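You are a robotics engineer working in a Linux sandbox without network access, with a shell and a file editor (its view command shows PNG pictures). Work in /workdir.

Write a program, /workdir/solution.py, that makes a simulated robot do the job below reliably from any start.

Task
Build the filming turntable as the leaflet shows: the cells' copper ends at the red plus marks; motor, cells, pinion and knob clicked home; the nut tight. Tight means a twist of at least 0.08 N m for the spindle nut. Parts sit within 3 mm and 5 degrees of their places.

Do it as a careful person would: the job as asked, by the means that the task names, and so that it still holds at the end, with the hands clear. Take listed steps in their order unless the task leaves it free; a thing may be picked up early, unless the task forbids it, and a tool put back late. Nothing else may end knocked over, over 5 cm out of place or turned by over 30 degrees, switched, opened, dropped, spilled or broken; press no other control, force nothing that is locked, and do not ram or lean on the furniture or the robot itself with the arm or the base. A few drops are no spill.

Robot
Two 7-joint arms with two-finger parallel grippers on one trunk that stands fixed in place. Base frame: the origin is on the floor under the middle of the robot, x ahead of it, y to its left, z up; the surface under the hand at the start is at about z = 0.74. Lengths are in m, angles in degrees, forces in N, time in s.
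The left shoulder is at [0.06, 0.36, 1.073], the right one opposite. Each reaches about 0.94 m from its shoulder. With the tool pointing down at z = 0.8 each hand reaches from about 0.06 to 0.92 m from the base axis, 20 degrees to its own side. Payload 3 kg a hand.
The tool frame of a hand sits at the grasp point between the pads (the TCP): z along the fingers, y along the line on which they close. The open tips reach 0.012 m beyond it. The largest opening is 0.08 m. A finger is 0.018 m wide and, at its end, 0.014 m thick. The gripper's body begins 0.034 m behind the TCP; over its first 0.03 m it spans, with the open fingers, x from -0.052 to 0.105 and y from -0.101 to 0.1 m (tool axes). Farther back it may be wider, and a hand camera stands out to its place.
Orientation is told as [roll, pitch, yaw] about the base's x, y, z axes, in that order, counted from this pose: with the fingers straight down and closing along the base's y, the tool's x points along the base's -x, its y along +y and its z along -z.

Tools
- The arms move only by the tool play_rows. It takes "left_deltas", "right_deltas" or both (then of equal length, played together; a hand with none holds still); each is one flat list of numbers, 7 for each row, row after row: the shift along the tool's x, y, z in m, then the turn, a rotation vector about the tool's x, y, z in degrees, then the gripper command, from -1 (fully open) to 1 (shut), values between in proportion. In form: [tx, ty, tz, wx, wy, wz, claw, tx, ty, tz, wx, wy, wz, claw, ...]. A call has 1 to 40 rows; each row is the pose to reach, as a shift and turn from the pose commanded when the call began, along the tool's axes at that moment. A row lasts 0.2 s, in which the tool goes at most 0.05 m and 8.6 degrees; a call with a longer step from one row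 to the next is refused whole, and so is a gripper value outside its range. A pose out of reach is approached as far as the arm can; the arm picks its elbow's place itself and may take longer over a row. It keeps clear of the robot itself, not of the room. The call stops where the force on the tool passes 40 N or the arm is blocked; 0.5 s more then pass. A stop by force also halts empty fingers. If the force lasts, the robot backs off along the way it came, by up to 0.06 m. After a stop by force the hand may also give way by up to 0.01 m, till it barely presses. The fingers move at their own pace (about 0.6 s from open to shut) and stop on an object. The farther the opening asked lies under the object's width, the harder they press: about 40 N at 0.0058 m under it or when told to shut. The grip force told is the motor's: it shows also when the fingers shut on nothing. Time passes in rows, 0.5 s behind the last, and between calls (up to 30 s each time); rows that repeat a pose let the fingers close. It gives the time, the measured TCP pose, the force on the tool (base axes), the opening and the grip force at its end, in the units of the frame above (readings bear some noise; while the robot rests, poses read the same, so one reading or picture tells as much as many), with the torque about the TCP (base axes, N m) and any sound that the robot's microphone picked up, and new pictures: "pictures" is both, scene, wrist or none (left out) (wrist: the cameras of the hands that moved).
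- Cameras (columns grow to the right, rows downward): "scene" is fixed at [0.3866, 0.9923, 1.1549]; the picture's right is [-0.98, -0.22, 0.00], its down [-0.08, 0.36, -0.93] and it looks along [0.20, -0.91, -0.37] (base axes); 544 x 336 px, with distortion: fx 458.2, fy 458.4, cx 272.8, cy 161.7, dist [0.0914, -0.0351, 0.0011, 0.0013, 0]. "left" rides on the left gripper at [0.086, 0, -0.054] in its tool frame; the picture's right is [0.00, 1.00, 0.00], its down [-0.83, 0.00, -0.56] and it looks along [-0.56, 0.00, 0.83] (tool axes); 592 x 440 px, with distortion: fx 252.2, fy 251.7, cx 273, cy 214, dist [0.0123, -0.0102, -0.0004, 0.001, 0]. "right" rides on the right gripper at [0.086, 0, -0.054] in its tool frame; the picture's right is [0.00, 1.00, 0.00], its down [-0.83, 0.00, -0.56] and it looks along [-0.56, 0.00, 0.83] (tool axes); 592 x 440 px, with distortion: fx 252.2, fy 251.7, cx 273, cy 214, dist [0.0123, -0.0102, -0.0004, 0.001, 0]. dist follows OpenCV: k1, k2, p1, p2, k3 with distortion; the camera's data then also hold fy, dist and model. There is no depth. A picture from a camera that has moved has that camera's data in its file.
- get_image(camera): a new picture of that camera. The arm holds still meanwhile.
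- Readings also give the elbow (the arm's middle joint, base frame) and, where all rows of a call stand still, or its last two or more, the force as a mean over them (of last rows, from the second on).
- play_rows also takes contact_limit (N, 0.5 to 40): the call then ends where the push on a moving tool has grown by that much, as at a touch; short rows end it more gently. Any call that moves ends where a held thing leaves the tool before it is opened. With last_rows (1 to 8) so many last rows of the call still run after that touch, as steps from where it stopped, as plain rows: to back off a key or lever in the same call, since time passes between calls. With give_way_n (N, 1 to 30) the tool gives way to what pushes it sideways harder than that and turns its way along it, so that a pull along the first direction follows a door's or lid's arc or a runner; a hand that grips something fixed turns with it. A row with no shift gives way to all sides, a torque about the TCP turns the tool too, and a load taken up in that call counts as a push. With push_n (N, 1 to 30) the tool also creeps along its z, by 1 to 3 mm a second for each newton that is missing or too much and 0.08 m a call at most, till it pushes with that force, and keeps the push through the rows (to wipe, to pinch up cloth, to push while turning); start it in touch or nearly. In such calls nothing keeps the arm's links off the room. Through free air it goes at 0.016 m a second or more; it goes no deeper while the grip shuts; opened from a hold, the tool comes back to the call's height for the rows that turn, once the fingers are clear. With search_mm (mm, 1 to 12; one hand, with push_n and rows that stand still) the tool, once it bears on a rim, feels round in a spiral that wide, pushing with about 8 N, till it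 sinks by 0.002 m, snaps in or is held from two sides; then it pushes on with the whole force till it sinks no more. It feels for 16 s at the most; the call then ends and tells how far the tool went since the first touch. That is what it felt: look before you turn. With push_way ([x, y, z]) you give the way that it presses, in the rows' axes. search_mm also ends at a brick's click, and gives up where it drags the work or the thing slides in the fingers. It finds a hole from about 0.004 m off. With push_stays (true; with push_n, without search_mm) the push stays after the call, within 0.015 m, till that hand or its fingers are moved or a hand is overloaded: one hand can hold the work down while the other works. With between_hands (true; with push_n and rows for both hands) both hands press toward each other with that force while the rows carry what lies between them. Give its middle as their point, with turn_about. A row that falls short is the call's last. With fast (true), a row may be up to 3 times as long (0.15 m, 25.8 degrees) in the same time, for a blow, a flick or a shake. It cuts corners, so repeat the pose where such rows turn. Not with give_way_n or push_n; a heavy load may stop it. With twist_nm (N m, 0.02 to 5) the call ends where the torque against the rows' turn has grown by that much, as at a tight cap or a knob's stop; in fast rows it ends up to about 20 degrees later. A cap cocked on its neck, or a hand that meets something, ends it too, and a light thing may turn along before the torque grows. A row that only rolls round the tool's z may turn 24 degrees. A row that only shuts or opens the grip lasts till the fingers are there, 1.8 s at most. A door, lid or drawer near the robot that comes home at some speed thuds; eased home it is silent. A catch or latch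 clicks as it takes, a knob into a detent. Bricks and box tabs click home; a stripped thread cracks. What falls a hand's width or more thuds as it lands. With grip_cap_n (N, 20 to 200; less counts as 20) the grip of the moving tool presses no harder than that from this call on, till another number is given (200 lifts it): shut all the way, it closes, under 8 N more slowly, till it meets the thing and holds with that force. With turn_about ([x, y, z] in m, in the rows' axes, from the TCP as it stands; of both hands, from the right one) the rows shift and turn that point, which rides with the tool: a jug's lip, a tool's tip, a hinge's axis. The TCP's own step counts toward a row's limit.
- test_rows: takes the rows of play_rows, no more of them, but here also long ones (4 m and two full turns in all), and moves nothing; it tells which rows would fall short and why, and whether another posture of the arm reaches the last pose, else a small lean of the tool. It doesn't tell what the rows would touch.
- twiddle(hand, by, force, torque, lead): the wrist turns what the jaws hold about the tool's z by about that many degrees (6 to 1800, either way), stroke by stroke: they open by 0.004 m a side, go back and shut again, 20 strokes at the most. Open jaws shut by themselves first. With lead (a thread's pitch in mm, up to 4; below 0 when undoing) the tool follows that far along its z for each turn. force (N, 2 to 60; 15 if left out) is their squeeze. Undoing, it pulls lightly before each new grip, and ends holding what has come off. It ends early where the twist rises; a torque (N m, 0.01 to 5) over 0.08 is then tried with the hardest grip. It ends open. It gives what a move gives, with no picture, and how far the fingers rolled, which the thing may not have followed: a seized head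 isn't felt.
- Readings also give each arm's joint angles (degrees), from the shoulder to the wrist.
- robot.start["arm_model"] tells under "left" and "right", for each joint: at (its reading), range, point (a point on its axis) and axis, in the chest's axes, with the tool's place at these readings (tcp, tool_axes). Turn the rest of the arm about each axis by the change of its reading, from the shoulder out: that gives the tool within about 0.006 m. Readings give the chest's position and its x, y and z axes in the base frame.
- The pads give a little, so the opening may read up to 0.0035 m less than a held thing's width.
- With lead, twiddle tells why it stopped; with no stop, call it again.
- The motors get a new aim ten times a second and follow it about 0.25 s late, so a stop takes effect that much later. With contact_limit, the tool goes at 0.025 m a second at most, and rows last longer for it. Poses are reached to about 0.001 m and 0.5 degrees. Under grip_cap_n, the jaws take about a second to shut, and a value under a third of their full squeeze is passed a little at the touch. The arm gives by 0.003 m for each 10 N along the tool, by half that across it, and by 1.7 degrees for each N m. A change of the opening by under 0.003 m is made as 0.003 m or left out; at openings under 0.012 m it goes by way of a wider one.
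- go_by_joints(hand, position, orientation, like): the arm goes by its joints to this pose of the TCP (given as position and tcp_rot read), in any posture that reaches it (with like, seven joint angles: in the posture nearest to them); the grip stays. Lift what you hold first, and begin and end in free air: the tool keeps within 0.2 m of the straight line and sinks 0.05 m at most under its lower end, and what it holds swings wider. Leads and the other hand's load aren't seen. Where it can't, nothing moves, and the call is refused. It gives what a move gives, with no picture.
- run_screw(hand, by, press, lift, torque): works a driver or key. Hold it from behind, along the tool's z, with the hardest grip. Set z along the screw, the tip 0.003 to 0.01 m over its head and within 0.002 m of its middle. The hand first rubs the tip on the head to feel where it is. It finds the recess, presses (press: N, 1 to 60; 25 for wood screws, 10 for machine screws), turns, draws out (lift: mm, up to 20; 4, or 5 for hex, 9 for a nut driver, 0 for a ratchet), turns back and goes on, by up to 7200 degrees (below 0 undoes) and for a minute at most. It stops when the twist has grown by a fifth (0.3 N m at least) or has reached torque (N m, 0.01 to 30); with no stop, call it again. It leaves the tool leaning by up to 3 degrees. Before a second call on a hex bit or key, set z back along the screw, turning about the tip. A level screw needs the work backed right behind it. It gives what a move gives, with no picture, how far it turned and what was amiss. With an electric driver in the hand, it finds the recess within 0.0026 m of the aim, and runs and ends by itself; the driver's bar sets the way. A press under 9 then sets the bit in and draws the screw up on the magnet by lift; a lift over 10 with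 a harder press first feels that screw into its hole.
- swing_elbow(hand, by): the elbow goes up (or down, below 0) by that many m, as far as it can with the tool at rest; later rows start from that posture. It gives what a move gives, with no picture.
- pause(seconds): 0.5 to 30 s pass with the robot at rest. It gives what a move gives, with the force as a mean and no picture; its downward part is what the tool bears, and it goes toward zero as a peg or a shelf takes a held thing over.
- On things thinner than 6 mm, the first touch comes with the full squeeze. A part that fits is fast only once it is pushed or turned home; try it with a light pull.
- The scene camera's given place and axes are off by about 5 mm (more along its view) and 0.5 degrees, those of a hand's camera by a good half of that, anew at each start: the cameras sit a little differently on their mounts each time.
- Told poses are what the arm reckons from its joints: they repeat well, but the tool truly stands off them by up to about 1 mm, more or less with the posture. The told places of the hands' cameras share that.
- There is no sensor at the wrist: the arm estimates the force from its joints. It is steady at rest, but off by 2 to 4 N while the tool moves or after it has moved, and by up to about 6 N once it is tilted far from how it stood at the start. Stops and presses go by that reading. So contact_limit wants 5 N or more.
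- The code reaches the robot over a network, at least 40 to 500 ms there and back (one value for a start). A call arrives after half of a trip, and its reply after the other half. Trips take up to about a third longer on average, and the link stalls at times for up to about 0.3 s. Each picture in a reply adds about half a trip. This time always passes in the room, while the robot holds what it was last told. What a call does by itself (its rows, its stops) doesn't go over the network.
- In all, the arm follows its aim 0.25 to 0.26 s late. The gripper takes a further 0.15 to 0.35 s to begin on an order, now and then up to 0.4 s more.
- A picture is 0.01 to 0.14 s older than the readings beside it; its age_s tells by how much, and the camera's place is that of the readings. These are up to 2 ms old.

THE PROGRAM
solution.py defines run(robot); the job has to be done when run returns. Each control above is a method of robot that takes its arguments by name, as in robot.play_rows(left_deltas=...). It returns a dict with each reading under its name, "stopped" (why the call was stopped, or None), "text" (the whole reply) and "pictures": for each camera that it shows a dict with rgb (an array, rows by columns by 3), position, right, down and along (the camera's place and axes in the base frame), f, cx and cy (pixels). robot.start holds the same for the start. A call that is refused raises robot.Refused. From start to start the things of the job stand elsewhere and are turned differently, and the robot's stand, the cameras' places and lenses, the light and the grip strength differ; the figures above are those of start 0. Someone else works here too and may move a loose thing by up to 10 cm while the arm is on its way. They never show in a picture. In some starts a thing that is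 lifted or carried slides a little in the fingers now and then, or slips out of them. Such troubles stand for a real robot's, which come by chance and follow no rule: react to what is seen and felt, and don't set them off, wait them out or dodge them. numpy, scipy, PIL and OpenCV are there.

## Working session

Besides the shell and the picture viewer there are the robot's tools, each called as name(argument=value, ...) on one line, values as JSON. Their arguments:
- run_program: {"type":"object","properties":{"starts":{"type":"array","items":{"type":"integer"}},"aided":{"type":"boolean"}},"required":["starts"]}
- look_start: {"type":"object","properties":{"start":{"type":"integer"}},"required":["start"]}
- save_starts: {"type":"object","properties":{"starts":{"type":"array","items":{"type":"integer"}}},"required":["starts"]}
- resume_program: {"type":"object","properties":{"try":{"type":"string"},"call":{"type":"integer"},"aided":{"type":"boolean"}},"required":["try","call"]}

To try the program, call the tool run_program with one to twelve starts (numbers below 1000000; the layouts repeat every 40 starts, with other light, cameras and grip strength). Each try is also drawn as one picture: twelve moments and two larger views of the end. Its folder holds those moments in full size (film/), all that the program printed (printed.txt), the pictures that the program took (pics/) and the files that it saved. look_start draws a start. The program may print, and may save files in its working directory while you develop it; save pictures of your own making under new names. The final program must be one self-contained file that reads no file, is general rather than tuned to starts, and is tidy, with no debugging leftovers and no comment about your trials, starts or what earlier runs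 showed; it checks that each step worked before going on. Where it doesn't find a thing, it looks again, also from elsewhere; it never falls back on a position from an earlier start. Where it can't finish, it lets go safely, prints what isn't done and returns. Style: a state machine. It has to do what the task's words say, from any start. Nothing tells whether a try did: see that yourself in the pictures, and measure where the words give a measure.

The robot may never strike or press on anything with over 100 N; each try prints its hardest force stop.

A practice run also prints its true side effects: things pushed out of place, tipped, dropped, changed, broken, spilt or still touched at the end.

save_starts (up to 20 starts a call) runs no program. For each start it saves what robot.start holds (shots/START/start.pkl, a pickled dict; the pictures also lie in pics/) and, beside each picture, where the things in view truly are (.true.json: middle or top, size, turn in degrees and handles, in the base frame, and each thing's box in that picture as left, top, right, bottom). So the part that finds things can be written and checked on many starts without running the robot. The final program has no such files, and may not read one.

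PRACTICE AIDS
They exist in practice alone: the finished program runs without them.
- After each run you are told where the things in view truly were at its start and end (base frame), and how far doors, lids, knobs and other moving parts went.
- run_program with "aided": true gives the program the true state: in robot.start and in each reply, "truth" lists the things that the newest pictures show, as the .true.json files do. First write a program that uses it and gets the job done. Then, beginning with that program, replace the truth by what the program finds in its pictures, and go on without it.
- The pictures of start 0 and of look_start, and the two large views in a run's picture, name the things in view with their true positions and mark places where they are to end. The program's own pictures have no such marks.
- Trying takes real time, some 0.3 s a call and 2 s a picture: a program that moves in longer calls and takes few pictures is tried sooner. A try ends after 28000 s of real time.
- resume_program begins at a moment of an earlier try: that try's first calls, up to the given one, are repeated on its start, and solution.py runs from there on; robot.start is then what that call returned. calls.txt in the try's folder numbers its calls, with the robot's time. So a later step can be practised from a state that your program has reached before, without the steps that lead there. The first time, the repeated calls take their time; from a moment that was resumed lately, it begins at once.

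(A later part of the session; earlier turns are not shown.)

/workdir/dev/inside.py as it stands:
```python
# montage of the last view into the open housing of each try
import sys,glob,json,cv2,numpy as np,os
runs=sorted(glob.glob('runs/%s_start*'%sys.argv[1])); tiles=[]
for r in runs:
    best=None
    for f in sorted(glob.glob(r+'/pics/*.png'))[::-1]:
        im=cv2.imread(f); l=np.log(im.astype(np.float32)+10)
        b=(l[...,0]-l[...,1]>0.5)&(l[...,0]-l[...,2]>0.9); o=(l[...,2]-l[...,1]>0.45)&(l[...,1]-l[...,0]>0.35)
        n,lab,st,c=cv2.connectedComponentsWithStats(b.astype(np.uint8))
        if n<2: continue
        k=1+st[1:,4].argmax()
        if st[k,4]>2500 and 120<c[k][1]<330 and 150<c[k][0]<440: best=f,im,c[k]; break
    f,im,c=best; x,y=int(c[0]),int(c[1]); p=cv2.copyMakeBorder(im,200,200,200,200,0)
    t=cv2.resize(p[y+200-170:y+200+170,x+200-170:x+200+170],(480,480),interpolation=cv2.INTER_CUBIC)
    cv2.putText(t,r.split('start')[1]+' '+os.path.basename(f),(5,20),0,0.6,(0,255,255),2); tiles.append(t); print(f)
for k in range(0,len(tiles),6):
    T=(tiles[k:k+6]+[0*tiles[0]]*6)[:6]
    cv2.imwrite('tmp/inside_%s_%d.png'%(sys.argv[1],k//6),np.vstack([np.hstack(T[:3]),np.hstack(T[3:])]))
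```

View /workdir/tmp/inside_053_0.png

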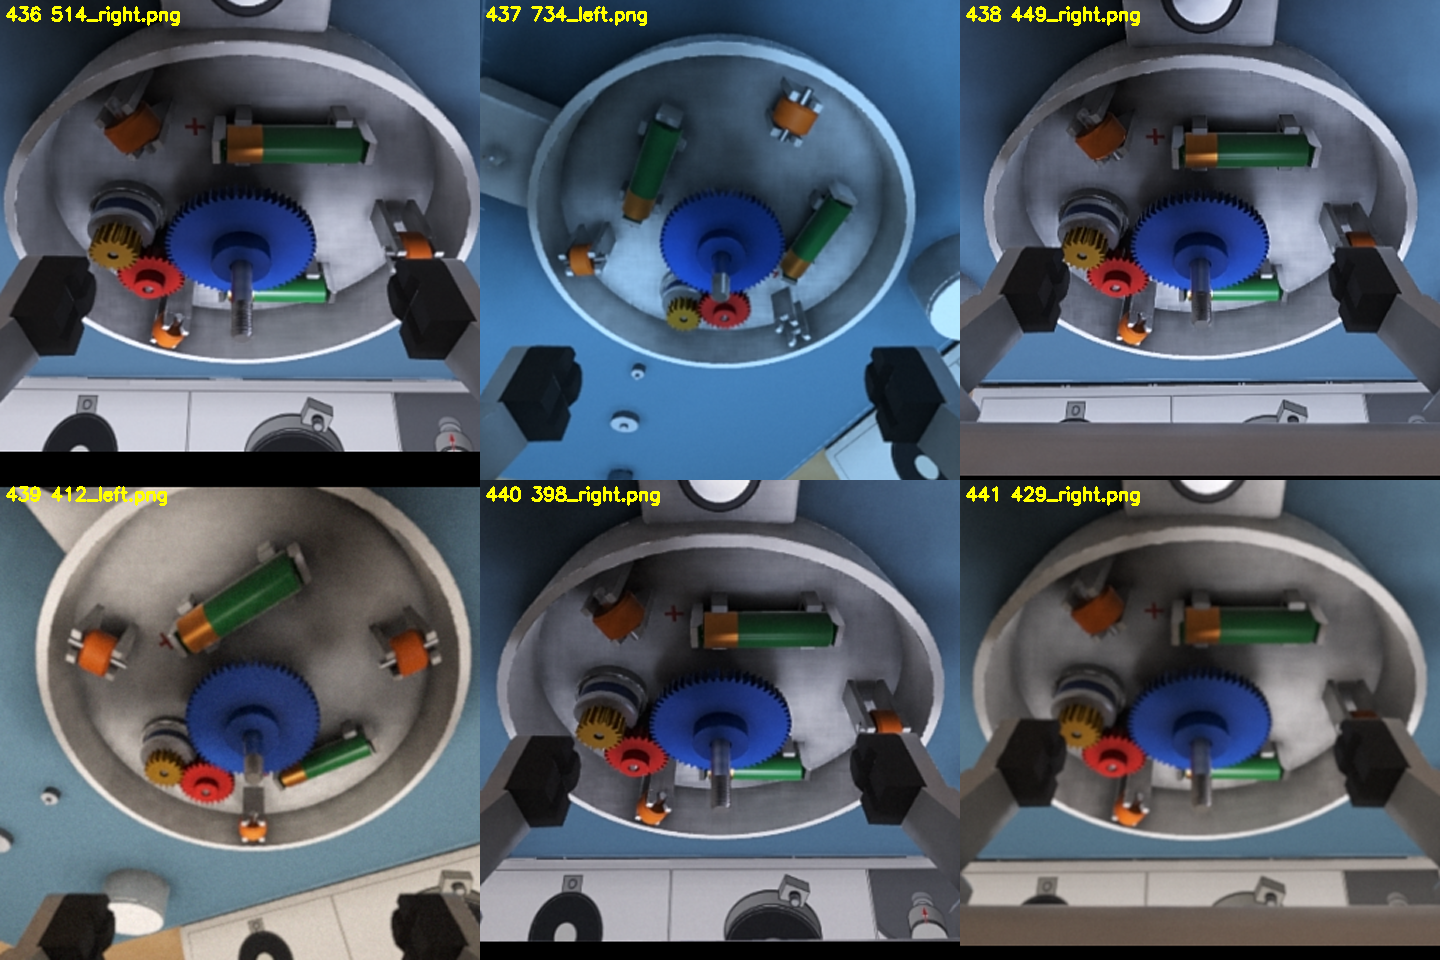

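View /workdir/tmp/inside_053_1.png

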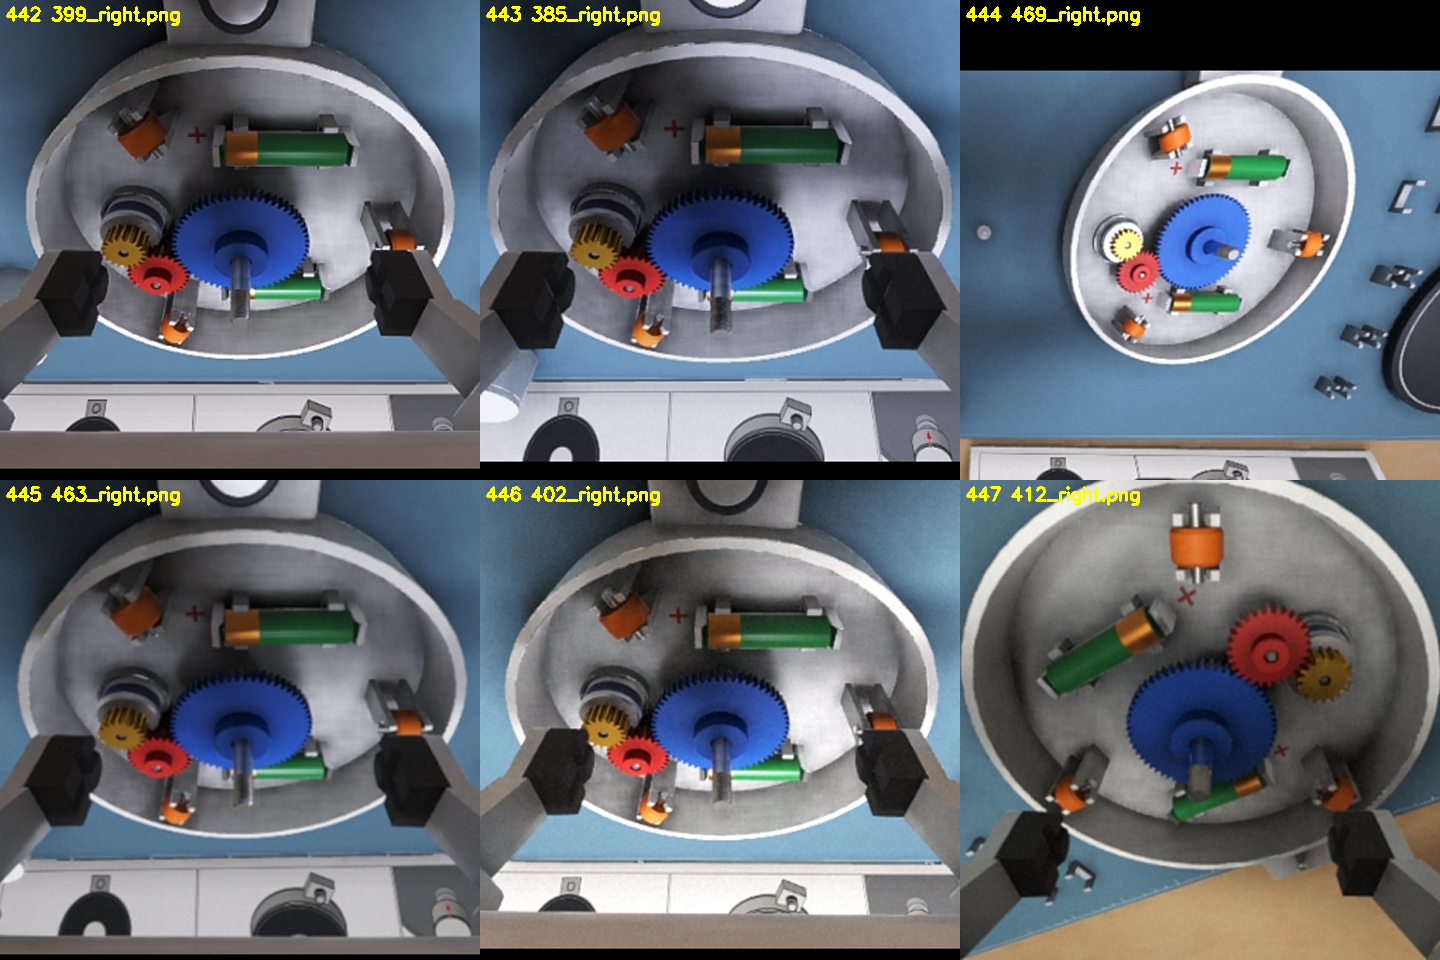

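```bash
cd /workdir && cp -r src tmp/src_054 && cp solution.py tmp/solution_054.py && grep -n "GROUNDS\|def lattice\|def hides" solution.py && sed -n 1,330p src/60_builder.py
```

```text
85:def lattice(step, *halves):
300:    def hides(self, eye, points):
487:GROUNDS, NEUTRALS = ('board', 'table'), ('grey', 'steel', 'black')
590:        rival = np.array([least + sum(named[other] for other in GROUNDS if other != name)
595:        likeness[len(GROUNDS):] = np.maximum(likeness[len(GROUNDS):], glare)
697:    lens, known = views[0].lens, np.array([PAINTS[name][0] for name in GROUNDS])
# ---------------------------------------------------------------------------------------------
# The state machine
# ---------------------------------------------------------------------------------------------

STATIONS = ((500, 380, 20), (720, 380, 5), (720, 110, 5), (500, 110, 20))       # x, y, pitch
SURVEY_HEIGHT = 970.0
CALIBRATION_LOOKS = ((-40, 0, 190), (20, 0, 230), (80, 20, 200), (150, 0, 190))     # yaw, pitch, distance
LEAST_QUALITY = 0.12
EASED, GENTLE, FIRM, HARD = 4, 8, 24, 30    # N
SNUG_TWIST, TIGHT_TWIST = 0.1, 0.16         # N m
THUMB_OPENING = 10.0
MOST_TROUBLES, MOST_SETBACKS = 4, 20        # with a part before the bench is looked over anew, and in a step


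class State(Enum):
    SURVEY = auto()         # look over the bench and list the loose parts
    SCOUR = auto()          # look into the housing for a part that may have fallen there
    CHOOSE = auto()         # take the next step of the leaflet
    LOCATE = auto()         # look closely at the part
    PLAN = auto()           # choose arm, hold and seat
    DRAG = auto()           # draw it out of a corner where it can't be gripped
    PICK = auto()
    SET_DOWN = auto()       # put the part on the board, to take it anew
    ALIGN = auto()          # bring it over its seat, by sight
    INSERT = auto()         # let it in, by feel
    PRESS = auto()          # push it home
    THUMB = auto()          # the same from above, where it slides in the fingers
    SCREW = auto()
    TIGHTEN = auto()
    CHECK = auto()          # let go and see whether it sits right
    MEND = auto()           # press all that should click once more, as a click is missing
    RECOVER = auto()        # free the hand after a mishap
    FINISH = auto()
    DONE = auto()


class Builder:
    """Each state is the method of its name, which gives the next state."""

    def __init__(self, robot):
        self.robot = robot
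        self.arms = [Arm(robot, side) for side in ('right', 'left')]
        self.scene = self.part = self.move = None
        self.held = None            # the part's pose in the tool's frame, while it is held
        self.carried = None         # the kind that was last picked up
        self.snags = 0              # mishaps since that pick
        self.setbacks = 0           # since the last step that was done
        self.undone = []

    def run(self):
        state = State.SURVEY
        while state is not State.DONE:
            try:
                state = getattr(self, state.name.lower())()
            except Exception as mishap:         # whatever has gone wrong, the hand is freed first
                self.arm.forget_aim()
                state = self.setback(mishap, State.RECOVER)
        self.undone += [kind.name for kind in LEAFLET_ORDER if self.scene is None or self.scene.free_seats(kind)]
        print('Not done: ' + ', '.join(self.undone) if self.undone else 'The turntable is built.')

    def setback(self, what, then):
        print('Setback:', what)
        self.setbacks += 1
        if self.part is not None:
            self.part.troubles += 1
        if self.setbacks <= MOST_SETBACKS:
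            return then
        return {1: State.RECOVER, 2: State.FINISH}.get(self.setbacks - MOST_SETBACKS, State.DONE)

    # Helpers ---------------------------------------------------------------------------------

    def use(self, arm, afresh=False):
        for other in self.arms:
            if other is not arm:
                other.park()
        self.arm = arm
        if afresh or arm.parked or arm.flipped:
            arm.take_posture(*READY)

    def holding(self):
        return (self.held is not None and not self.arm.shut
                and abs(self.arm.opening + PAD_GIVE - self.move.hold.width) < self.move.hold.slack)

    def clicks(self):
        """Books the clicks and pops that have been heard to the seat in hand, and gives its balance."""
        for arm in self.arms:
            self.move.seat.clicks, arm.clicks = self.move.seat.clicks + arm.clicks, 0
        return self.move.seat.clicks

    def click_missing(self):
        return self.clicks() < int(self.part.kind.clicks)

    def push_home(self, *forces):
        """Bears down with one force after another till the click is there, and eases off."""
        for force in forces:
            if self.click_missing():
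                self.arm.bear_down(force)
        self.arm.bear_down(EASED)

    def load(self):
        return np.empty((0, 3)) if self.held is None else carry(self.held, self.part.kind.shape.cloud[::5])

    def goal(self):
        """The tool's pose that puts the held part where it is meant to go."""
        return self.scene.housing @ self.move.place @ inverse(self.held)

    def rise(self):
        return self.arm.tool[2, 3] - self.goal()[2, 3]

    def look_down(self, pose, terrain, opening=None):
        """A view from beside the pose, where the camera has what is under the fingers straight below it."""
        load = self.load()
        poses = np.array([pose @ frame(X * -aside) for aside in (70, 50, 30, 0)])
        poses[:, 2, 3] = pose[2, 3]
        room = terrain.gaps(poses, np.vstack([hand_cloud(0, FULL_OPENING), load]))[:, -1]
        poses[:, 2, 3] += np.clip(12 - room, 0, 60)
        costs = self.arm.effort(poses) + np.clip(12 - room, 0, None) / 15 + np.arange(len(poses))
        self.arm.travel(poses[costs.argmin()], terrain, load, opening)
        return self.arm.look()

    def look_around(self, centre, distance, cover, used=()):
        """Two views of a place from different sides, by the arm that has it easier."""
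        terrain, views = self.scene.terrain(), []
        options = {arm: viewpoints(arm, centre, distance, terrain, cover, used) for arm in self.arms}
        self.use(min(options, key=lambda arm: options[arm][0] + arm.parked))
        for pose in options[self.arm][1:]:
            self.arm.travel(pose, terrain, opening=FULL_OPENING)
            views.append(self.arm.look())
        return views

    def let_go(self):
        """Opens and draws straight up; the part is taken to stay where it is."""
        arm = self.arm
        if self.held is not None:
            centre, axis = (arm.tool @ self.held)[:3, [3, 2]].T
            self.part.pose, self.held = axis_frame(centre, axis), None
        arm.set_opening(max(arm.opening, self.move.hold.width + 2 * self.part.kind.release))
        arm.lift(45)

    def put_down(self):
        """Lowers the held part onto whatever is under it."""
        self.arm.feel(shifted(self.arm.aim, Z * (TABLE_Z - self.arm.aim[2, 3])), step=4)
        self.let_go()

    def confirm(self, views, pose, cover, **doubts):
        """The part's pose as the views show it, or as it was if it is hidden from the last. None if it is gone."""
        shape = self.part.kind.shape
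        seen = follow(shape, views, pose, cover, **doubts)
        if seen.quality >= LEAST_QUALITY:
            return seen.pose
        return pose if cover.hides(views[-1].eye, carry(pose, shape.cloud)).mean() > 0.5 else None

    def fumble(self, what, then=State.CHOOSE):
        """A pick has failed; the next one is to be made in another way."""
        self.arm.failures.append(self.move.grasp)
        self.part.fumbles += 1
        return self.setback(what, then)

    def lose(self):
        return self.setback(f'the {self.part.kind.name} has slipped', State.RECOVER)

    # States ----------------------------------------------------------------------------------

    def survey(self):
        views, housing = [], None
        for arm in sorted(self.arms, key=lambda arm: arm is not self.arm):
            self.use(arm, afresh=True)
            seen = []
            for x, y, pitch in STATIONS + 25 * np.sin(self.setbacks * np.array([1.7, 2.9, 0])):
                arm.move(frame((x, y * arm.sign, SURVEY_HEIGHT), hand_rotation(0, pitch)), opening=FULL_OPENING)
                seen.append(arm.look())
            if not arm.lens.known:
                balance_white(seen)
                housing = spot_housing(seen)
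                if housing is None:
                    return self.setback('no housing in sight', State.SURVEY)
                close, outward = [], heading(housing[:3, 3] - arm.shoulder)
                for yaw, pitch, distance in CALIBRATION_LOOKS:
                    target = np.r_[housing[:2, 3], BOARD_Z + 12]
                    arm.move(looking_pose(target, distance, hand_rotation(outward - arm.sign * yaw, pitch)))
                    close.append(arm.look())
                housing = calibrate(close, housing)
                if rate(HOUSING, close, housing).quality < 2 * LEAST_QUALITY:
                    arm.lens = Lens()
                    return self.setback('the housing is not where it seemed', State.SURVEY)
                arm.lens.known = True
                for view in seen:
                    view.renew()
            views += seen
        if self.scene is None:
            self.scene = Scene(spot_board(views, housing), housing, [arm.shoulder for arm in self.arms])
            for arm in self.arms:
                arm.wall = arm.sign * self.scene.board[1, 3] + BENCH_HALF
        elif not self.scene.find_housing(views):
            return self.setback('no housing in sight', State.SURVEY)
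        self.scene.take_stock(views)
        kind = self.scene.next_kind()
        return State.SCOUR if kind and self.scene.worst_doubt(kind) > 2 * (kind is not self.carried) else State.CHOOSE

    def scour(self):
        scene, kind = self.scene, self.scene.next_kind()
        views = self.look_around(scene.housing[:3, 3] + Z * 20, 190, Shape([]), self.part.looks if self.part else ())
        scene.follow_housing(views)
        seen = scene.search_housing(kind, [view.against(scene.assembly, scene.housing) for view in views])
        tried = sum(scene.in_housing(place) for place in scene.vain[kind])
        if (seen.quality > max(LEAST_QUALITY, 0.4 * kind.sure) and scene.has_room(kind, seen.pose)
                and tried < 2 * scene.worst_doubt(kind)):
            spare = scene.parts(kind)[len(scene.free_seats(kind)) - 1:]
            scene.loose = [part for part in scene.loose if part not in spare] + [Part(kind, seen.pose)]
        return State.CHOOSE

    def choose(self):
        """A part that lies in the housing comes before its like, as it may be in their way."""
        scene, kind = self.scene, self.scene.next_kind()
        if kind is None:
            return State.FINISH
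        if not scene.parts(kind):
            return self.setback(f'no {kind.name} in sight', State.SURVEY)

        def rank(part):
            place = part.pose[:3, 3]
            return part.troubles + 3 * scene.doubt(kind, place) - 4 * scene.in_housing(place, 90), -place[0]

        self.part = min(scene.parts(kind), key=rank)
        if self.part.troubles < MOST_TROUBLES:
            return State.LOCATE
        scene.vain[kind].append(self.part.pose[:3, 3])
        return State.SURVEY

    def locate(self):
        scene, part = self.scene, self.part
        centre, cover = part.pose[:3, 3], scene.cover(part.pose[:3, 3], part)
        views = self.look_around(centre, 130 + 0.8 * part.kind.shape.radius, cover, part.looks)
        part.looks += tuple(view.tool for view in views)
        share = 1.0
        if scene.in_housing(centre) and not part.kind.blinds:
            scene.follow_housing([view.without(part.kind.shape, part.pose) for view in views])
            views, share = [view.against(scene.assembly, scene.housing) for view in views], 0.5

        rivals = [kind for kind in LOOK_ALIKES if scene.free_seats(kind)] if part.kind in LOOK_ALIKES else [part.kind]
        seen = {kind: find_pose(kind, views, centre, cover, scene.board) for kind in rivals}
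        kind = max(seen, key=lambda kind: seen[kind].merit)
        least = max(LEAST_QUALITY, share * kind.sure * 0.8 ** scene.doubt(kind, centre))
        if seen[kind].quality < least or not scene.has_room(kind, seen[kind].pose):
            scene.vain[part.kind].append(centre)
            return self.setback(f'the {part.kind.name} is not where it was', State.SURVEY)
        part.pose = seen[kind].pose
        if kind is not part.kind:
            scene.vain[part.kind].append(centre)
            return self.setback(f'that is the {kind.name}', State.CHOOSE if scene.rename(part, kind) else State.SURVEY)
        scene.refresh_around(part, views)
        return State.PLAN

    def plan(self):
        self.move = plan_part(self.part, self.scene, self.arms, 2 * self.part.shifts)
        if self.move is None or self.move.gap == PINCH_GAP and self.part.fumbles >= 2:
            return self.setback(f'no room to take the {self.part.kind.name}', State.DRAG)
        self.use(self.move.arm)
        if self.move.seat is not None and self.part.kind.blinds:
            terrain = self.scene.terrain()
            above = shifted(self.scene.housing @ self.move.place @ self.move.hold.pose, Z * 70)
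            if not self.scene.follow_housing([self.look_down(above, terrain)]):
                return self.setback('the housing is not where it was', State.SURVEY)
        return State.PICK

    def drag(self):
        part, scene = self.part, self.scene
        move, part.fumbles = plan_drag(part, scene, self.arms), 0
        if move is None:
            return State.CHOOSE
        self.use(move.arm)
        arm, motion = move.arm, scene.housing @ move.place @ inverse(part.pose)
        arm.travel(shifted(move.grasp, Z * 25), scene.terrain(), opening=0)
        arm.feel(shifted(move.grasp, -3 * Z), step=2)
        if arm.tool[2, 3] < move.grasp[2, 3] + 3:
            arm.press(GENTLE, list(arm.path([motion @ arm.aim], step=1, turn_step=2))[:40], contact_limit=12)
            part.pose = shifted(part.pose, (motion @ part.pose - part.pose)[:3, 3] / 2)
        arm.lift(45)
        arm.failures.append(move.grasp)
        return State.LOCATE

    def pick(self):
        arm, part, hold, scene = self.arm, self.part, self.move.hold, self.scene
        shape, cover = part.kind.shape, scene.cover(part.pose[:3, 3], part)
        pose = self.move.grasp @ inverse(hold.pose)
        terrain, opening = scene.terrain(), hold.width + 2 * self.move.gap
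        views = [self.look_down(shifted(self.move.grasp, Z * 45), terrain, opening)]
        pose = self.confirm(views, pose, cover, reach=4, height=0.2, tilt=0.3)
        if pose is None:
            return self.fumble(f'the {part.kind.name} has moved', State.LOCATE)

        grasp = pose @ hold.pose
        clear = 6 + np.ptp(carry(pose, shape.cloud)[:, 2])
        arm.come_over(shifted(grasp, Z * clear), terrain, hand_cloud(hold.width, opening))
        arm.feel(grasp, step=3)
        if np.linalg.norm(arm.tool[:3, 3] - grasp[:3, 3]) > 2.2:
            arm.lift(45)
            return self.fumble(f'the fingers did not get down beside the {part.kind.name}')

        views.append(arm.look())
        slant = abs(90 * part.kind.lies - angle_between(pose[:3, 2], Z))
        pose = self.confirm(views, pose, cover, reach=2, height=1.5, tilt=0.3 + 0.15 * slant)
        if pose is None:
            arm.lift(45)
            return self.fumble(f'the {part.kind.name} is not between the fingers')
        off = (pose @ hold.pose - arm.tool)[:3, 3]
        if np.linalg.norm(off) > 1.2:
            arm.feel(shifted(arm.aim, off), step=1)
        self.held = squared(inverse(arm.tool) @ pose, inverse(hold.pose))
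        arm.set_opening(0)
        if not self.holding():
            self.let_go()
            return self.fumble(f'no good grip on the {part.kind.name}')
        self.carried, self.snags = part.kind, 0
        if self.move.seat is None:
            return State.SET_DOWN
        off = self.goal()[:3, 3] - arm.tool[:3, 3]
        if (part.kind.clicks or part.kind.lead) and np.linalg.norm(off[:2]) < 2 and abs(off[2]) < part.kind.mouth:
            return State.SCREW if part.kind.lead else State.PRESS
        return State.ALIGN

    def set_down(self):
        arm, part = self.arm, self.part
        arm.lift(12, step=4)
        arm.travel(shifted(self.goal(), Z * 12), self.scene.terrain(part), self.load())
        arm.feel(shifted(self.goal(), -3 * Z), step=2)
        self.let_go()
        part.shifts += 1
        if self.setbacks > MOST_SETBACKS:
```

run_program(starts=[437,448,449,450,451,452,453,454,455,456,457,458])

```text
start 437: the program ran to its end; ended at 944 s after 455 calls; force stops 0; side effects: none; picture: runs/054_start437/film.png
truly, at the start (base frame, m): small gear middle [0.56, -0.119, 0.746], turned -139.0 degrees; large gear middle [0.73, -0.18, 0.762], turned -90.0 degrees; orange roller middle [0.866, 0.196, 0.756], turned -167.0 degrees; orange roller middle [0.818, 0.185, 0.756], turned -43.0 degrees; orange roller middle [0.874, -0.055, 0.756], turned -27.0 degrees; black platter middle [0.815, 0.386, 0.763], turned -175.0 degrees; display plinth middle [0.87, 0.07, 0.764], turned 109.0 degrees; gear motor middle [0.475, -0.177, 0.753], turned 123.0 degrees; green cell middle [0.592, 0.192, 0.755], turned 27.0 degrees; green cell middle [0.632, 0.3, 0.755], turned -9.0 degrees; brass pinion middle [0.72, -0.105, 0.759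], turned -90.0 degrees; speed knob middle [0.6, -0.236, 0.756], turned -27.0 degrees; spindle nut middle [0.754, -0.288, 0.754], turned -169.0 degrees; turntable housing middle [0.707, 0.045, 0.78], turned -90.0 degrees; blue kit board middle [0.755, 0.045, 0.753], turned -90.0 degrees
truly, at the end (base frame, m): black platter middle [0.725, 0.044, 0.794], turned -145.0 degrees; display plinth middle [0.725, 0.045, 0.806], turned 148.0 degrees; speed knob middle [0.616, 0.045, 0.778], turned -27.0 degrees
The turntable is built.

start 448: the program ran to its end; ended at 1031 s after 443 calls; force stops 0; side effects: none; picture: runs/054_start448/film.png
truly, at the start (base frame, m): small gear middle [0.554, -0.246, 0.754], turned -139.0 degrees; large gear middle [0.694, -0.305, 0.755], turned -90.0 degrees; orange roller middle [0.771, 0.116, 0.756], turned 32.0 degrees; orange roller middle [0.732, 0.149, 0.756], turned -45.0 degrees; orange roller middle [0.803, 0.01, 0.756], turned -170.0 degrees; black platter middle [0.67, 0.346, 0.763], turned 170.0 degrees; display plinth middle [0.777, -0.223, 0.764], turned -58.0 degrees; gear motor middle [0.504, -0.207, 0.761], turned -4.0 degrees; green cell middle [0.473, 0.173, 0.752], turned 164.0 degrees; green cell middle [0.595, 0.16, 0.759], turned -90.0 degrees; brass pinion middle [0.62, -0.155, 0.759], turned -90.0 degrees; speed knob middle [0.459, -0.327, 0.748], turned 30.0 degrees; spindle nut middle [0.62, -0.379, 0.754], turned -117.0 degrees; turntable housing middle [0.607, -0.005, 0.78], turned -90.0 degrees; blue kit board middle [0.655, -0.005, 0.753], turned -90.0 degrees; turntable leaflet middle [0.925, -0.005, 0.873], turned -90.0 degrees
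truly, at the end (base frame, m): black platter middle [0.625, -0.007, 0.794], turned -153.0 degrees; display plinth middle [0.625, -0.006, 0.806], turned 52.0 degrees; speed knob middle [0.516, -0.006, 0.778], turned 29.0 degrees; spindle nut middle [0.624, -0.007, 0.809], turned 4.0 degrees
The turntable is built.

start 449: the program ran to its end; ended at 1355 s after 600 calls; force stops 0; side effects: none; picture: runs/054_start449/film.png
truly, at the start (base frame, m): small gear middle [0.532, -0.278, 0.751], turned 52.0 degrees; large gear middle [0.668, -0.432, 0.755], turned 174.0 degrees; orange roller middle [0.838, 0.028, 0.756], turned -44.0 degrees; orange roller middle [0.848, -0.031, 0.756], turned -37.0 degrees; orange roller middle [0.681, 0.064, 0.756], turned -13.0 degrees; black platter middle [0.763, 0.297, 0.762], turned -22.0 degrees; display plinth middle [0.797, -0.209, 0.764], turned -50.0 degrees; gear motor middle [0.607, -0.241, 0.761], turned -59.0 degrees; green cell middle [0.562, 0.172, 0.755], turned 123.0 degrees; green cell middle [0.616, 0.105, 0.755], turned 180.0 degrees; brass pinion middle [0.67, -0.205, 0.759], turned -90.0 degrees; speed knob middle [0.56, -0.348, 0.756], turned -164.0 degrees; spindle nut middle [0.729, -0.401, 0.754], turned -163.0 degrees; turntable housing middle [0.657, -0.055, 0.78], turned -90.0 degrees; blue kit board middle [0.705, -0.055, 0.753], turned -90.0 degrees
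truly, at the end (base frame, m): black platter middle [0.676, -0.056, 0.794], turned -120.0 degrees; display plinth middle [0.676, -0.056, 0.806], turned -52.0 degrees; speed knob middle [0.568, -0.056, 0.778], turned -163.0 degrees
Setback: the left hand did not get there: stopped in row 5 (left hand): the held thing left the tool; the commanded pose is now the measured one
Setback: the platter has slipped
Setback: no platter in sight
The turntable is built.

start 450: the program ran to its end; ended at 995 s after 500 calls; force stops 0; side effects: none; picture: runs/054_start450/film.png
truly, at the start (base frame, m): small gear middle [0.607, -0.077, 0.754], turned 174.0 degrees; large gear middle [0.784, -0.273, 0.755], turned -87.0 degrees; orange roller middle [0.78, -0.113, 0.756], turned 151.0 degrees; orange roller middle [0.824, 0.136, 0.756], turned -38.0 degrees; orange roller middle [0.83, 0.184, 0.756], turned 86.0 degrees; black platter middle [0.741, 0.357, 0.763], turned -178.0 degrees; display plinth middle [0.822, -0.001, 0.764], turned -9.0 degrees; gear motor middle [0.541, -0.097, 0.761], turned -102.0 degrees; green cell middle [0.586, 0.165, 0.755], turned -19.0 degrees; green cell middle [0.645, 0.21, 0.759], turned -90.0 degrees; brass pinion middle [0.67, -0.105, 0.759], turned -90.0 degrees; speed knob middle [0.571, -0.225, 0.756], turned 102.0 degrees; spindle nut middle [0.829, -0.207, 0.754], turned 180.0 degrees; turntable housing middle [0.657, 0.045, 0.78], turned -90.0 degrees
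truly, at the end (base frame, m): black platter middle [0.676, 0.046, 0.794], turned 102.0 degrees; display plinth middle [0.676, 0.046, 0.806], turned 52.0 degrees; speed knob middle [0.567, 0.044, 0.778], turned 105.0 degrees
Setback: the roller is not where it was
The turntable is built.

start 451: the program ran to its end; ended at 1038 s after 503 calls; force stops 0; side effects: none; picture: runs/054_start451/film.png
truly, at the start (base frame, m): small gear middle [0.605, -0.27, 0.761], turned -90.0 degrees; large gear middle [0.766, -0.404, 0.755], turned -159.0 degrees; orange roller middle [0.728, 0.139, 0.756], turned -179.0 degrees; orange roller middle [0.841, 0.132, 0.756], turned 106.0 degrees; orange roller middle [0.708, 0.064, 0.756], turned -26.0 degrees; black platter middle [0.712, 0.289, 0.763], turned 81.0 degrees; display plinth middle [0.777, -0.198, 0.764], turned 139.0 degrees; gear motor middle [0.654, -0.32, 0.761], turned -100.0 degrees; green cell middle [0.542, 0.116, 0.755], turned 122.0 degrees; green cell middle [0.646, 0.101, 0.76], turned -99.0 degrees; brass pinion middle [0.67, -0.205, 0.759], turned -90.0 degrees; speed knob middle [0.564, -0.342, 0.756], turned 110.0 degrees; spindle nut middle [0.746, -0.282, 0.754], turned -149.0 degrees; turntable housing middle [0.657, -0.055, 0.78], turned -90.0 degrees; blue kit board middle [0.705, -0.055, 0.753], turned -90.0 degrees
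truly, at the end (base frame, m): black platter middle [0.674, -0.056, 0.794], turned 20.0 degrees; display plinth middle [0.674, -0.056, 0.806], turned -142.0 degrees; speed knob middle [0.565, -0.055, 0.778], turned 110.0 degrees; spindle nut middle [0.673, -0.056, 0.809], turned -2.0 degrees
Setback: the nut is not tight
The turntable is built.

start 452: the program ran to its end; ended at 1056 s after 524 calls; force stops 0; side effects: none; picture: runs/054_start452/film.png
truly, at the start (base frame, m): small gear middle [0.456, -0.153, 0.746], turned 171.0 degrees; large gear middle [0.655, -0.345, 0.755], turned 66.0 degrees; orange roller middle [0.751, 0.081, 0.756], turned -110.0 degrees; orange roller middle [0.747, -0.036, 0.756], turned -62.0 degrees; orange roller middle [0.718, 0.197, 0.756], turned 25.0 degrees; black platter middle [0.712, 0.429, 0.759], turned -83.0 degrees; display plinth middle [0.709, -0.095, 0.764], turned 84.0 degrees; gear motor middle [0.511, -0.085, 0.761], turned 115.0 degrees; green cell middle [0.514, 0.224, 0.755], turned 103.0 degrees; green cell middle [0.595, 0.21, 0.759], turned -90.0 degrees; brass pinion middle [0.62, -0.105, 0.759], turned -90.0 degrees; speed knob middle [0.475, -0.236, 0.751], turned 96.0 degrees; spindle nut middle [0.704, -0.272, 0.754], turned 12.0 degrees; turntable housing middle [0.607, 0.045, 0.78], turned -90.0 degrees; blue kit board middle [0.655, 0.045, 0.753], turned -90.0 degrees; turntable leaflet middle [0.928, 0.029, 0.873], turned -89.0 degrees
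truly, at the end (base frame, m): black platter middle [0.624, 0.043, 0.794], turned -72.0 degrees; display plinth middle [0.624, 0.043, 0.806], turned 140.0 degrees; speed knob middle [0.515, 0.045, 0.778], turned 56.0 degrees; spindle nut middle [0.623, 0.044, 0.809], turned 115.0 degrees
The turntable is built.

start 453: the program ran to its end; ended at 1235 s after 563 calls; force stops 0; side effects: none; picture: runs/054_start453/film.png
truly, at the start (base frame, m): small gear middle [0.481, -0.113, 0.751], turned 173.0 degrees; large gear middle [0.633, -0.258, 0.755], turned 21.0 degrees; orange roller middle [0.65, 0.26, 0.762], turned -90.0 degrees; orange roller middle [0.743, 0.162, 0.756], turned -122.0 degrees; orange roller middle [0.75, 0.08, 0.756], turned -112.0 degrees; black platter middle [0.715, 0.457, 0.761], turned -12.0 degrees; display plinth middle [0.765, -0.091, 0.764], turned 153.0 degrees; gear motor middle [0.416, -0.178, 0.753], turned -93.0 degrees; green cell middle [0.496, 0.226, 0.755], turned 60.0 degrees; green cell middle [0.595, 0.26, 0.759], turned -90.0 degrees; brass pinion middle [0.62, -0.055, 0.759], turned -90.0 degrees; speed knob middle [0.56, -0.176, 0.756], turned 176.0 degrees; spindle nut middle [0.729, -0.215, 0.754], turned -158.0 degrees; turntable housing middle [0.607, 0.095, 0.78], turned -90.0 degrees; blue kit board middle [0.655, 0.095, 0.753], turned -90.0 degrees
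truly, at the end (base frame, m): black platter middle [0.625, 0.094, 0.794], turned 41.0 degrees; display plinth middle [0.625, 0.094, 0.806], turned 63.0 degrees; speed knob middle [0.516, 0.095, 0.778], turned 175.0 degrees
Setback: the left hand did not get there: stopped in row 9 (left hand): the held thing left the tool; the commanded pose is now the measured one
Setback: the nut is not tight
Setback: the right hand did not get there: stopped in row 11 (right hand): the held thing left the tool; the commanded pose is now the measured one
Setback: the plinth is not where it was
The turntable is built.

start 454: the program ran to its end; ended at 978 s after 482 calls; force stops 0; side effects: none; picture: runs/054_start454/film.png
truly, at the start (base frame, m): small gear middle [0.481, -0.186, 0.751], turned -5.0 degrees; large gear middle [0.619, -0.33, 0.755], turned 81.0 degrees; orange roller middle [0.793, -0.11, 0.756], turned 74.0 degrees; orange roller middle [0.752, 0.116, 0.756], turned 25.0 degrees; orange roller middle [0.794, -0.003, 0.756], turned -98.0 degrees; black platter middle [0.739, 0.36, 0.761], turned 37.0 degrees; display plinth middle [0.779, -0.196, 0.764], turned -86.0 degrees; gear motor middle [0.476, -0.266, 0.757], turned 79.0 degrees; green cell middle [0.534, 0.228, 0.755], turned -141.0 degrees; green cell middle [0.595, 0.16, 0.759], turned -90.0 degrees; brass pinion middle [0.62, -0.155, 0.759], turned -90.0 degrees; speed knob middle [0.522, -0.351, 0.756], turned -111.0 degrees; spindle nut middle [0.712, -0.292, 0.754], turned 11.0 degrees; turntable housing middle [0.607, -0.005, 0.78], turned -90.0 degrees; blue kit board middle [0.655, -0.005, 0.753], turned -90.0 degrees; turntable leaflet middle [0.929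, -0.004, 0.873], turned -91.0 degrees
truly, at the end (base frame, m): black platter middle [0.624, -0.006, 0.794], turned -14.0 degrees; display plinth middle [0.623, -0.006, 0.806], turned -57.0 degrees; speed knob middle [0.516, -0.005, 0.778], turned -111.0 degrees; spindle nut middle [0.624, -0.006, 0.809], turned 140.0 degrees
Setback: the motor has moved
Setback: the motor is not where it was
The turntable is built.

start 455: the program ran to its end; ended at 1053 s after 470 calls; force stops 1, the hardest at 40 N; side effects: none; picture: runs/054_start455/film.png
truly, at the start (base frame, m): small gear middle [0.451, -0.102, 0.746], turned 122.0 degrees; large gear middle [0.773, -0.281, 0.755], turned -154.0 degrees; orange roller middle [0.734, 0.12, 0.756], turned -119.0 degrees; orange roller middle [0.658, 0.142, 0.756], turned 74.0 degrees; orange roller middle [0.744, 0.076, 0.756], turned -68.0 degrees; black platter middle [0.701, 0.293, 0.763], turned -1.0 degrees; display plinth middle [0.778, -0.184, 0.764], turned 106.0 degrees; gear motor middle [0.508, -0.255, 0.761], turned -34.0 degrees; green cell middle [0.533, 0.206, 0.755], turned 88.0 degrees; green cell middle [0.595, 0.16, 0.759], turned -90.0 degrees; brass pinion middle [0.62, -0.155, 0.759], turned -90.0 degrees; speed knob middle [0.595, -0.381, 0.756], turned -94.0 degrees; spindle nut middle [0.672, -0.343, 0.754], turned -9.0 degrees; turntable housing middle [0.607, -0.005, 0.78], turned -90.0 degrees; blue kit board middle [0.655, -0.005, 0.753], turned -90.0 degrees; turntable leaflet middle [0.934, 0.004, 0.873], turned -90.0 degrees
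truly, at the end (base frame, m): black platter middle [0.624, -0.008, 0.794], turned -53.0 degrees; display plinth middle [0.623, -0.008, 0.806], turned -176.0 degrees; speed knob middle [0.516, -0.005, 0.778], turned -95.0 degrees
Setback: the motor is not where it was
The turntable is built.

start 456: the program ran to its end; ended at 910 s after 449 calls; force stops 0; side effects: none; picture: runs/054_start456/film.png
truly, at the start (base frame, m): small gear middle [0.542, -0.079, 0.754], turned 8.0 degrees; large gear middle [0.649, -0.254, 0.755], turned 93.0 degrees; orange roller middle [0.758, 0.231, 0.756], turned 65.0 degrees; orange roller middle [0.747, -0.097, 0.756], turned -50.0 degrees; orange roller middle [0.765, 0.178, 0.756], turned -91.0 degrees; black platter middle [0.639, 0.402, 0.762], turned 90.0 degrees; display plinth middle [0.776, -0.014, 0.764], turned 148.0 degrees; gear motor middle [0.428, -0.112, 0.753], turned 130.0 degrees; green cell middle [0.497, 0.201, 0.755], turned 10.0 degrees; green cell middle [0.595, 0.21, 0.759], turned -90.0 degrees; brass pinion middle [0.62, -0.105, 0.759], turned -90.0 degrees; speed knob middle [0.525, -0.321, 0.756], turned 29.0 degrees; spindle nut middle [0.71, -0.178, 0.754], turned 34.0 degrees; turntable housing middle [0.607, 0.045, 0.78], turned -90.0 degrees; blue kit board middle [0.655, 0.045, 0.753], turned -90.0 degrees
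truly, at the end (base frame, m): black platter middle [0.625, 0.045, 0.794], turned 70.0 degrees; display plinth middle [0.625, 0.045, 0.806], turned -162.0 degrees; speed knob middle [0.517, 0.044, 0.778], turned -102.0 degrees; spindle nut middle [0.625, 0.045, 0.809], turned 109.0 degrees
The turntable is built.

start 457: the program ran to its end; ended at 1031 s after 506 calls; force stops 0; side effects: none; picture: runs/054_start457/film.png
truly, at the start (base frame, m): small gear middle [0.633, -0.127, 0.754], turned -91.0 degrees; large gear middle [0.794, -0.329, 0.755], turned 132.0 degrees; orange roller middle [0.77, 0.148, 0.756], turned 133.0 degrees; orange roller middle [0.807, 0.069, 0.756], turned -129.0 degrees; orange roller middle [0.731, 0.112, 0.756], turned 70.0 degrees; black platter middle [0.767, 0.349, 0.762], turned 152.0 degrees; display plinth middle [0.748, -0.214, 0.764], turned -145.0 degrees; gear motor middle [0.582, -0.148, 0.761], turned 24.0 degrees; green cell middle [0.549, 0.218, 0.755], turned -90.0 degrees; green cell middle [0.595, 0.208, 0.755], turned 43.0 degrees; brass pinion middle [0.67, -0.155, 0.759], turned -90.0 degrees; speed knob middle [0.624, -0.366, 0.756], turned -69.0 degrees; spindle nut middle [0.829, -0.24, 0.754], turned 166.0 degrees; turntable housing middle [0.657, -0.005, 0.78], turned -90.0 degrees; blue kit board middle [0.705, -0.005, 0.753], turned -90.0 degrees
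truly, at the end (base frame, m): black platter middle [0.674, -0.006, 0.794], turned -88.0 degrees; display plinth middle [0.674, -0.006, 0.806], turned -139.0 degrees; speed knob middle [0.565, -0.005, 0.778], turned -70.0 degrees
Setback: the cell has slipped
The turntable is built.

start 458: the program ran to its end; ended at 1087 s after 555 calls; force stops 1, the hardest at 40 N; side effects: none; picture: runs/054_start458/film.png
truly, at the start (base frame, m): small gear middle [0.509, -0.036, 0.754], turned 8.0 degrees; large gear middle [0.63, -0.13, 0.762], turned -90.0 degrees; orange roller middle [0.749, 0.133, 0.756], turned -77.0 degrees; orange roller middle [0.77, 0.21, 0.756], turned 175.0 degrees; orange roller middle [0.758, 0.299, 0.756], turned 8.0 degrees; black platter middle [0.683, 0.469, 0.76], turned 77.0 degrees; display plinth middle [0.748, -0.083, 0.764], turned 58.0 degrees; gear motor middle [0.403, 0.005, 0.753], turned -103.0 degrees; green cell middle [0.532, 0.3, 0.755], turned 48.0 degrees; green cell middle [0.595, 0.26, 0.759], turned -90.0 degrees; brass pinion middle [0.62, -0.055, 0.759], turned -90.0 degrees; speed knob middle [0.492, -0.211, 0.756], turned 19.0 degrees; spindle nut middle [0.673, -0.286, 0.754], turned -92.0 degrees; turntable housing middle [0.607, 0.095, 0.78], turned -90.0 degrees; blue kit board middle [0.655, 0.095, 0.753], turned -90.0 degrees
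truly, at the end (base frame, m): black platter middle [0.624, 0.093, 0.794], turned 27.0 degrees; display plinth middle [0.624, 0.093, 0.806], turned 77.0 degrees; speed knob middle [0.517, 0.093, 0.778], turned 119.0 degrees; spindle nut middle [0.625, 0.094, 0.809], turned -34.0 degrees
Setback: the motor is not where it was
Setback: the left hand did not get there: stopped in row 5 (left hand): the held thing left the tool; the commanded pose is now the measured one
Setback: the cell is not where it was
Setback: the roller did not go in
The turntable is built.
```

```bash
cd /workdir; python3 dev/inside.py 054; sed -n 330,520p src/60_builder.py
```

```text
runs/054_start437/pics/399_right.png
runs/054_start448/pics/396_right.png
runs/054_start449/pics/539_right.png
runs/054_start450/pics/426_right.png
runs/054_start451/pics/444_left.png
runs/054_start452/pics/481_left.png
runs/054_start453/pics/402_right.png
runs/054_start454/pics/434_right.png
runs/054_start455/pics/430_right.png
runs/054_start456/pics/399_right.png
runs/054_start457/pics/451_right.png
runs/054_start458/pics/515_left.png
        if self.setbacks > MOST_SETBACKS:
            return State.FINISH
        then = State.LOCATE if part.troubles < MOST_TROUBLES else State.CHOOSE
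        return then if part.shifts < 4 else self.setback(f'the {part.kind.name} needs shift after shift', then)

    def align(self):
        arm, kind, scene = self.arm, self.part.kind, self.scene
        arm.lift(12, step=4)
        held, width, terrain = self.held, self.move.hold.width, scene.terrain(self.part)
        views = [self.look_down(shifted(self.goal(), Z * (kind.entry + 30)), terrain)]
        for rise in (kind.entry + 6, kind.entry + 3):
            if not self.holding():
                return self.lose()
            self.held = follow_held(kind.shape, views, held)
            past = [view.without(kind.shape, view.tool @ self.held) for view in views]
            if not kind.blinds and not scene.follow_housing(past):
                return self.setback('the housing is not where it was', State.RECOVER)
            cloud = np.vstack([hand_cloud(width, width), self.load()])
            arm.come_over(shifted(self.goal(), Z * rise), terrain, cloud, step=20)
            views += [arm.look()] if len(views) < 2 else []
        self.move.seat.clicks = min(self.clicks(), 0)
        return State.INSERT

    def insert(self):
        arm, kind = self.arm, self.part.kind
        arm.feel(shifted(self.goal(), -Z), step=1.5)
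        if self.rise() > kind.mouth and self.holding():
            arm.bear_down(GENTLE)
        if self.rise() > kind.mouth and self.holding():
            arm.press(GENTLE, search_mm=3)
        if not self.holding():
            return self.lose()
        if self.rise() <= kind.mouth:
            return State.SCREW if kind.lead else State.PRESS
        arm.lift(25)
        self.move.seat.balks += 1
        return self.setback(f'the {kind.name} did not go in', State.RECOVER if self.part.troubles % 2 else State.ALIGN)

    def press(self):
        arm, kind = self.arm, self.part.kind
        if kind.clicks:
            self.push_home(GENTLE, FIRM)
            self.let_go()
            return State.THUMB if self.click_missing() else State.CHECK
        if self.rise() > 1.2:
            arm.bear_down(GENTLE)
        if self.rise() > 1.2 and not kind.lies:
            about = arm.aim @ self.held
            arm.press(GENTLE, [about @ level_frame(0, 0, 0, 12 * share) @ inverse(self.held)
                               for share in np.sin(np.linspace(0, 2 * np.pi, 17))])
        return State.CHECK

    def thumb(self):
        arm = self.arm
        lowest = np.array([9 * np.clip(-20 * arm.aim[2, 0], -1, 1), 0, FINGER_TIP])
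        pose = shifted(arm.aim, self.part.pose[:3, 3] - carry(arm.aim, lowest))
        arm.move(shifted(pose, Z * 20), opening=THUMB_OPENING, step=5)
        arm.feel(pose, step=2)
        self.push_home(FIRM, HARD)
        arm.lift(40)
        self.move.seat.forced += 1
        return State.CHECK

    def screw(self):
        """Runs the nut down. The hand lags behind it, so its rise is reckoned from the turns."""
        arm, kind, rise = self.arm, self.part.kind, self.rise()
        for _ in range(4):
            rise -= arm.twiddle(900, kind.lead, SNUG_TWIST) * kind.lead / 360
            stopped = arm.stopped
            arm.feel(shifted(arm.aim, Z * (max(rise, 0) - self.rise())), step=1.5)
            if stopped:
                break
        if not stopped or 'twist' not in stopped:
            return State.CHECK
        if rise < 3:
            return State.TIGHTEN
        arm.twiddle(-900, -kind.lead, 2 * TIGHT_TWIST)
        return self.setback(f'the {kind.name} binds', State.ALIGN) if self.holding() else State.CHECK

    def tighten(self):
        """Bears down, so that the housing can't turn along, and turns till the twist is there."""
        arm, seat = self.arm, self.move.seat
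        arm.set_opening(0)
        if self.holding():
            arm.bear_down(GENTLE)
            arm.press(GENTLE, [arm.aim @ level_frame(0, 0, 0, angle) for angle in range(1, 16)],
                      twist_nm=SNUG_TWIST if seat.forced else TIGHT_TWIST)
            seat.tight = 'torque grew' in (arm.stopped or '')
            seat.forced += 1
        return State.CHECK

    def check(self):
        arm, part, scene, seat, kind = self.arm, self.part, self.scene, self.move.seat, self.part.kind
        if self.held is not None:
            self.let_go()
        arm.set_opening(FULL_OPENING)
        views = [arm.look(), self.look_down(arm.aim, scene.terrain())]
        if not scene.follow_housing([view.without(kind.shape, part.pose) for view in views]) and not kind.blinds:
            return self.setback('the housing is not where it was', State.SURVEY)
        meant = scene.housing @ self.move.place
        seen = follow(kind.shape, views, meant, scene.cover(meant[:3, 3], part), reach=4, height=3, tilt=3)
        off = (seen.pose - meant)[:3, 3]
        if (seen.quality < LEAST_QUALITY or np.linalg.norm(off) > 2.6 or np.linalg.norm(off[:2]) > kind.leeway
                or angle_between(seen.pose[:3, 2], meant[:3, 2]) > 5):
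            return self.setback(f'the {kind.name} does not sit right', State.LOCATE)
        if kind.clicks and self.click_missing() and seat.forced < 2:
            return self.setback(f'the {kind.name} has not clicked', State.LOCATE)
        if kind.lead and not seat.tight:
            return self.setback(f'the {kind.name} is not tight', State.LOCATE)
        scene.build(part, seat)
        self.setbacks = 0
        return State.MEND if self.click_missing() else State.CHOOSE

    def mend(self):
        arm, scene, terrain = self.arm, self.scene, self.scene.terrain()
        for seat in reversed([seat for seat in scene.seats if seat.taken and seat.kind.clicks]):
            place = scene.housing @ seat.pose
            top = carry(place, seat.kind.shape.cloud)[:, 2].max()
            poses = frame((*place[:2, 3], top + FINGER_TIP + 2), hand_rotation(0)) @ SPINS
            costs = arm.effort(poses) + terrain.crowding(poses, hand_cloud(0, THUMB_OPENING))
            if self.click_missing() and costs.min() < np.inf:
                arm.travel(shifted(poses[costs.argmin()], Z * 10), terrain, opening=THUMB_OPENING)
                arm.feel(shifted(poses[costs.argmin()], -6 * Z), step=2)
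                self.push_home(FIRM, HARD)
                arm.lift(45)
        if self.click_missing():
            self.undone.append(f'a click is missing since the {self.part.kind.name} was put in')
        return State.CHOOSE

    def recover(self):
        arm, part, scene = self.arm, self.part, self.scene
        lost = self.held is not None and (arm.shut or arm.asked_opening > 0)
        self.snags += 1
        if lost:
            self.held = None
            scene.loose.remove(part)
        elif self.held is not None and self.snags > 2:
            self.put_down()
        arm.lift(min(30, CLEAR_HEIGHT - arm.aim[2, 3]))
        if self.held is not None:
            self.use(arm)
            self.move = plan_set_down(part, self.held, self.move, scene, self.arms)
            return State.SET_DOWN
        if self.setbacks > MOST_SETBACKS:
            return State.FINISH
        fell_in = lost and part.kind.paint in NEUTRALS and scene.in_housing(arm.tool[:3, 3])
        return State.SCOUR if fell_in else State.SURVEY

    def finish(self):
        if self.held is not None:
            self.put_down()
        for arm in self.arms:
            arm.park()
        return State.DONE


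def run(robot):
    Builder(robot).run()
```

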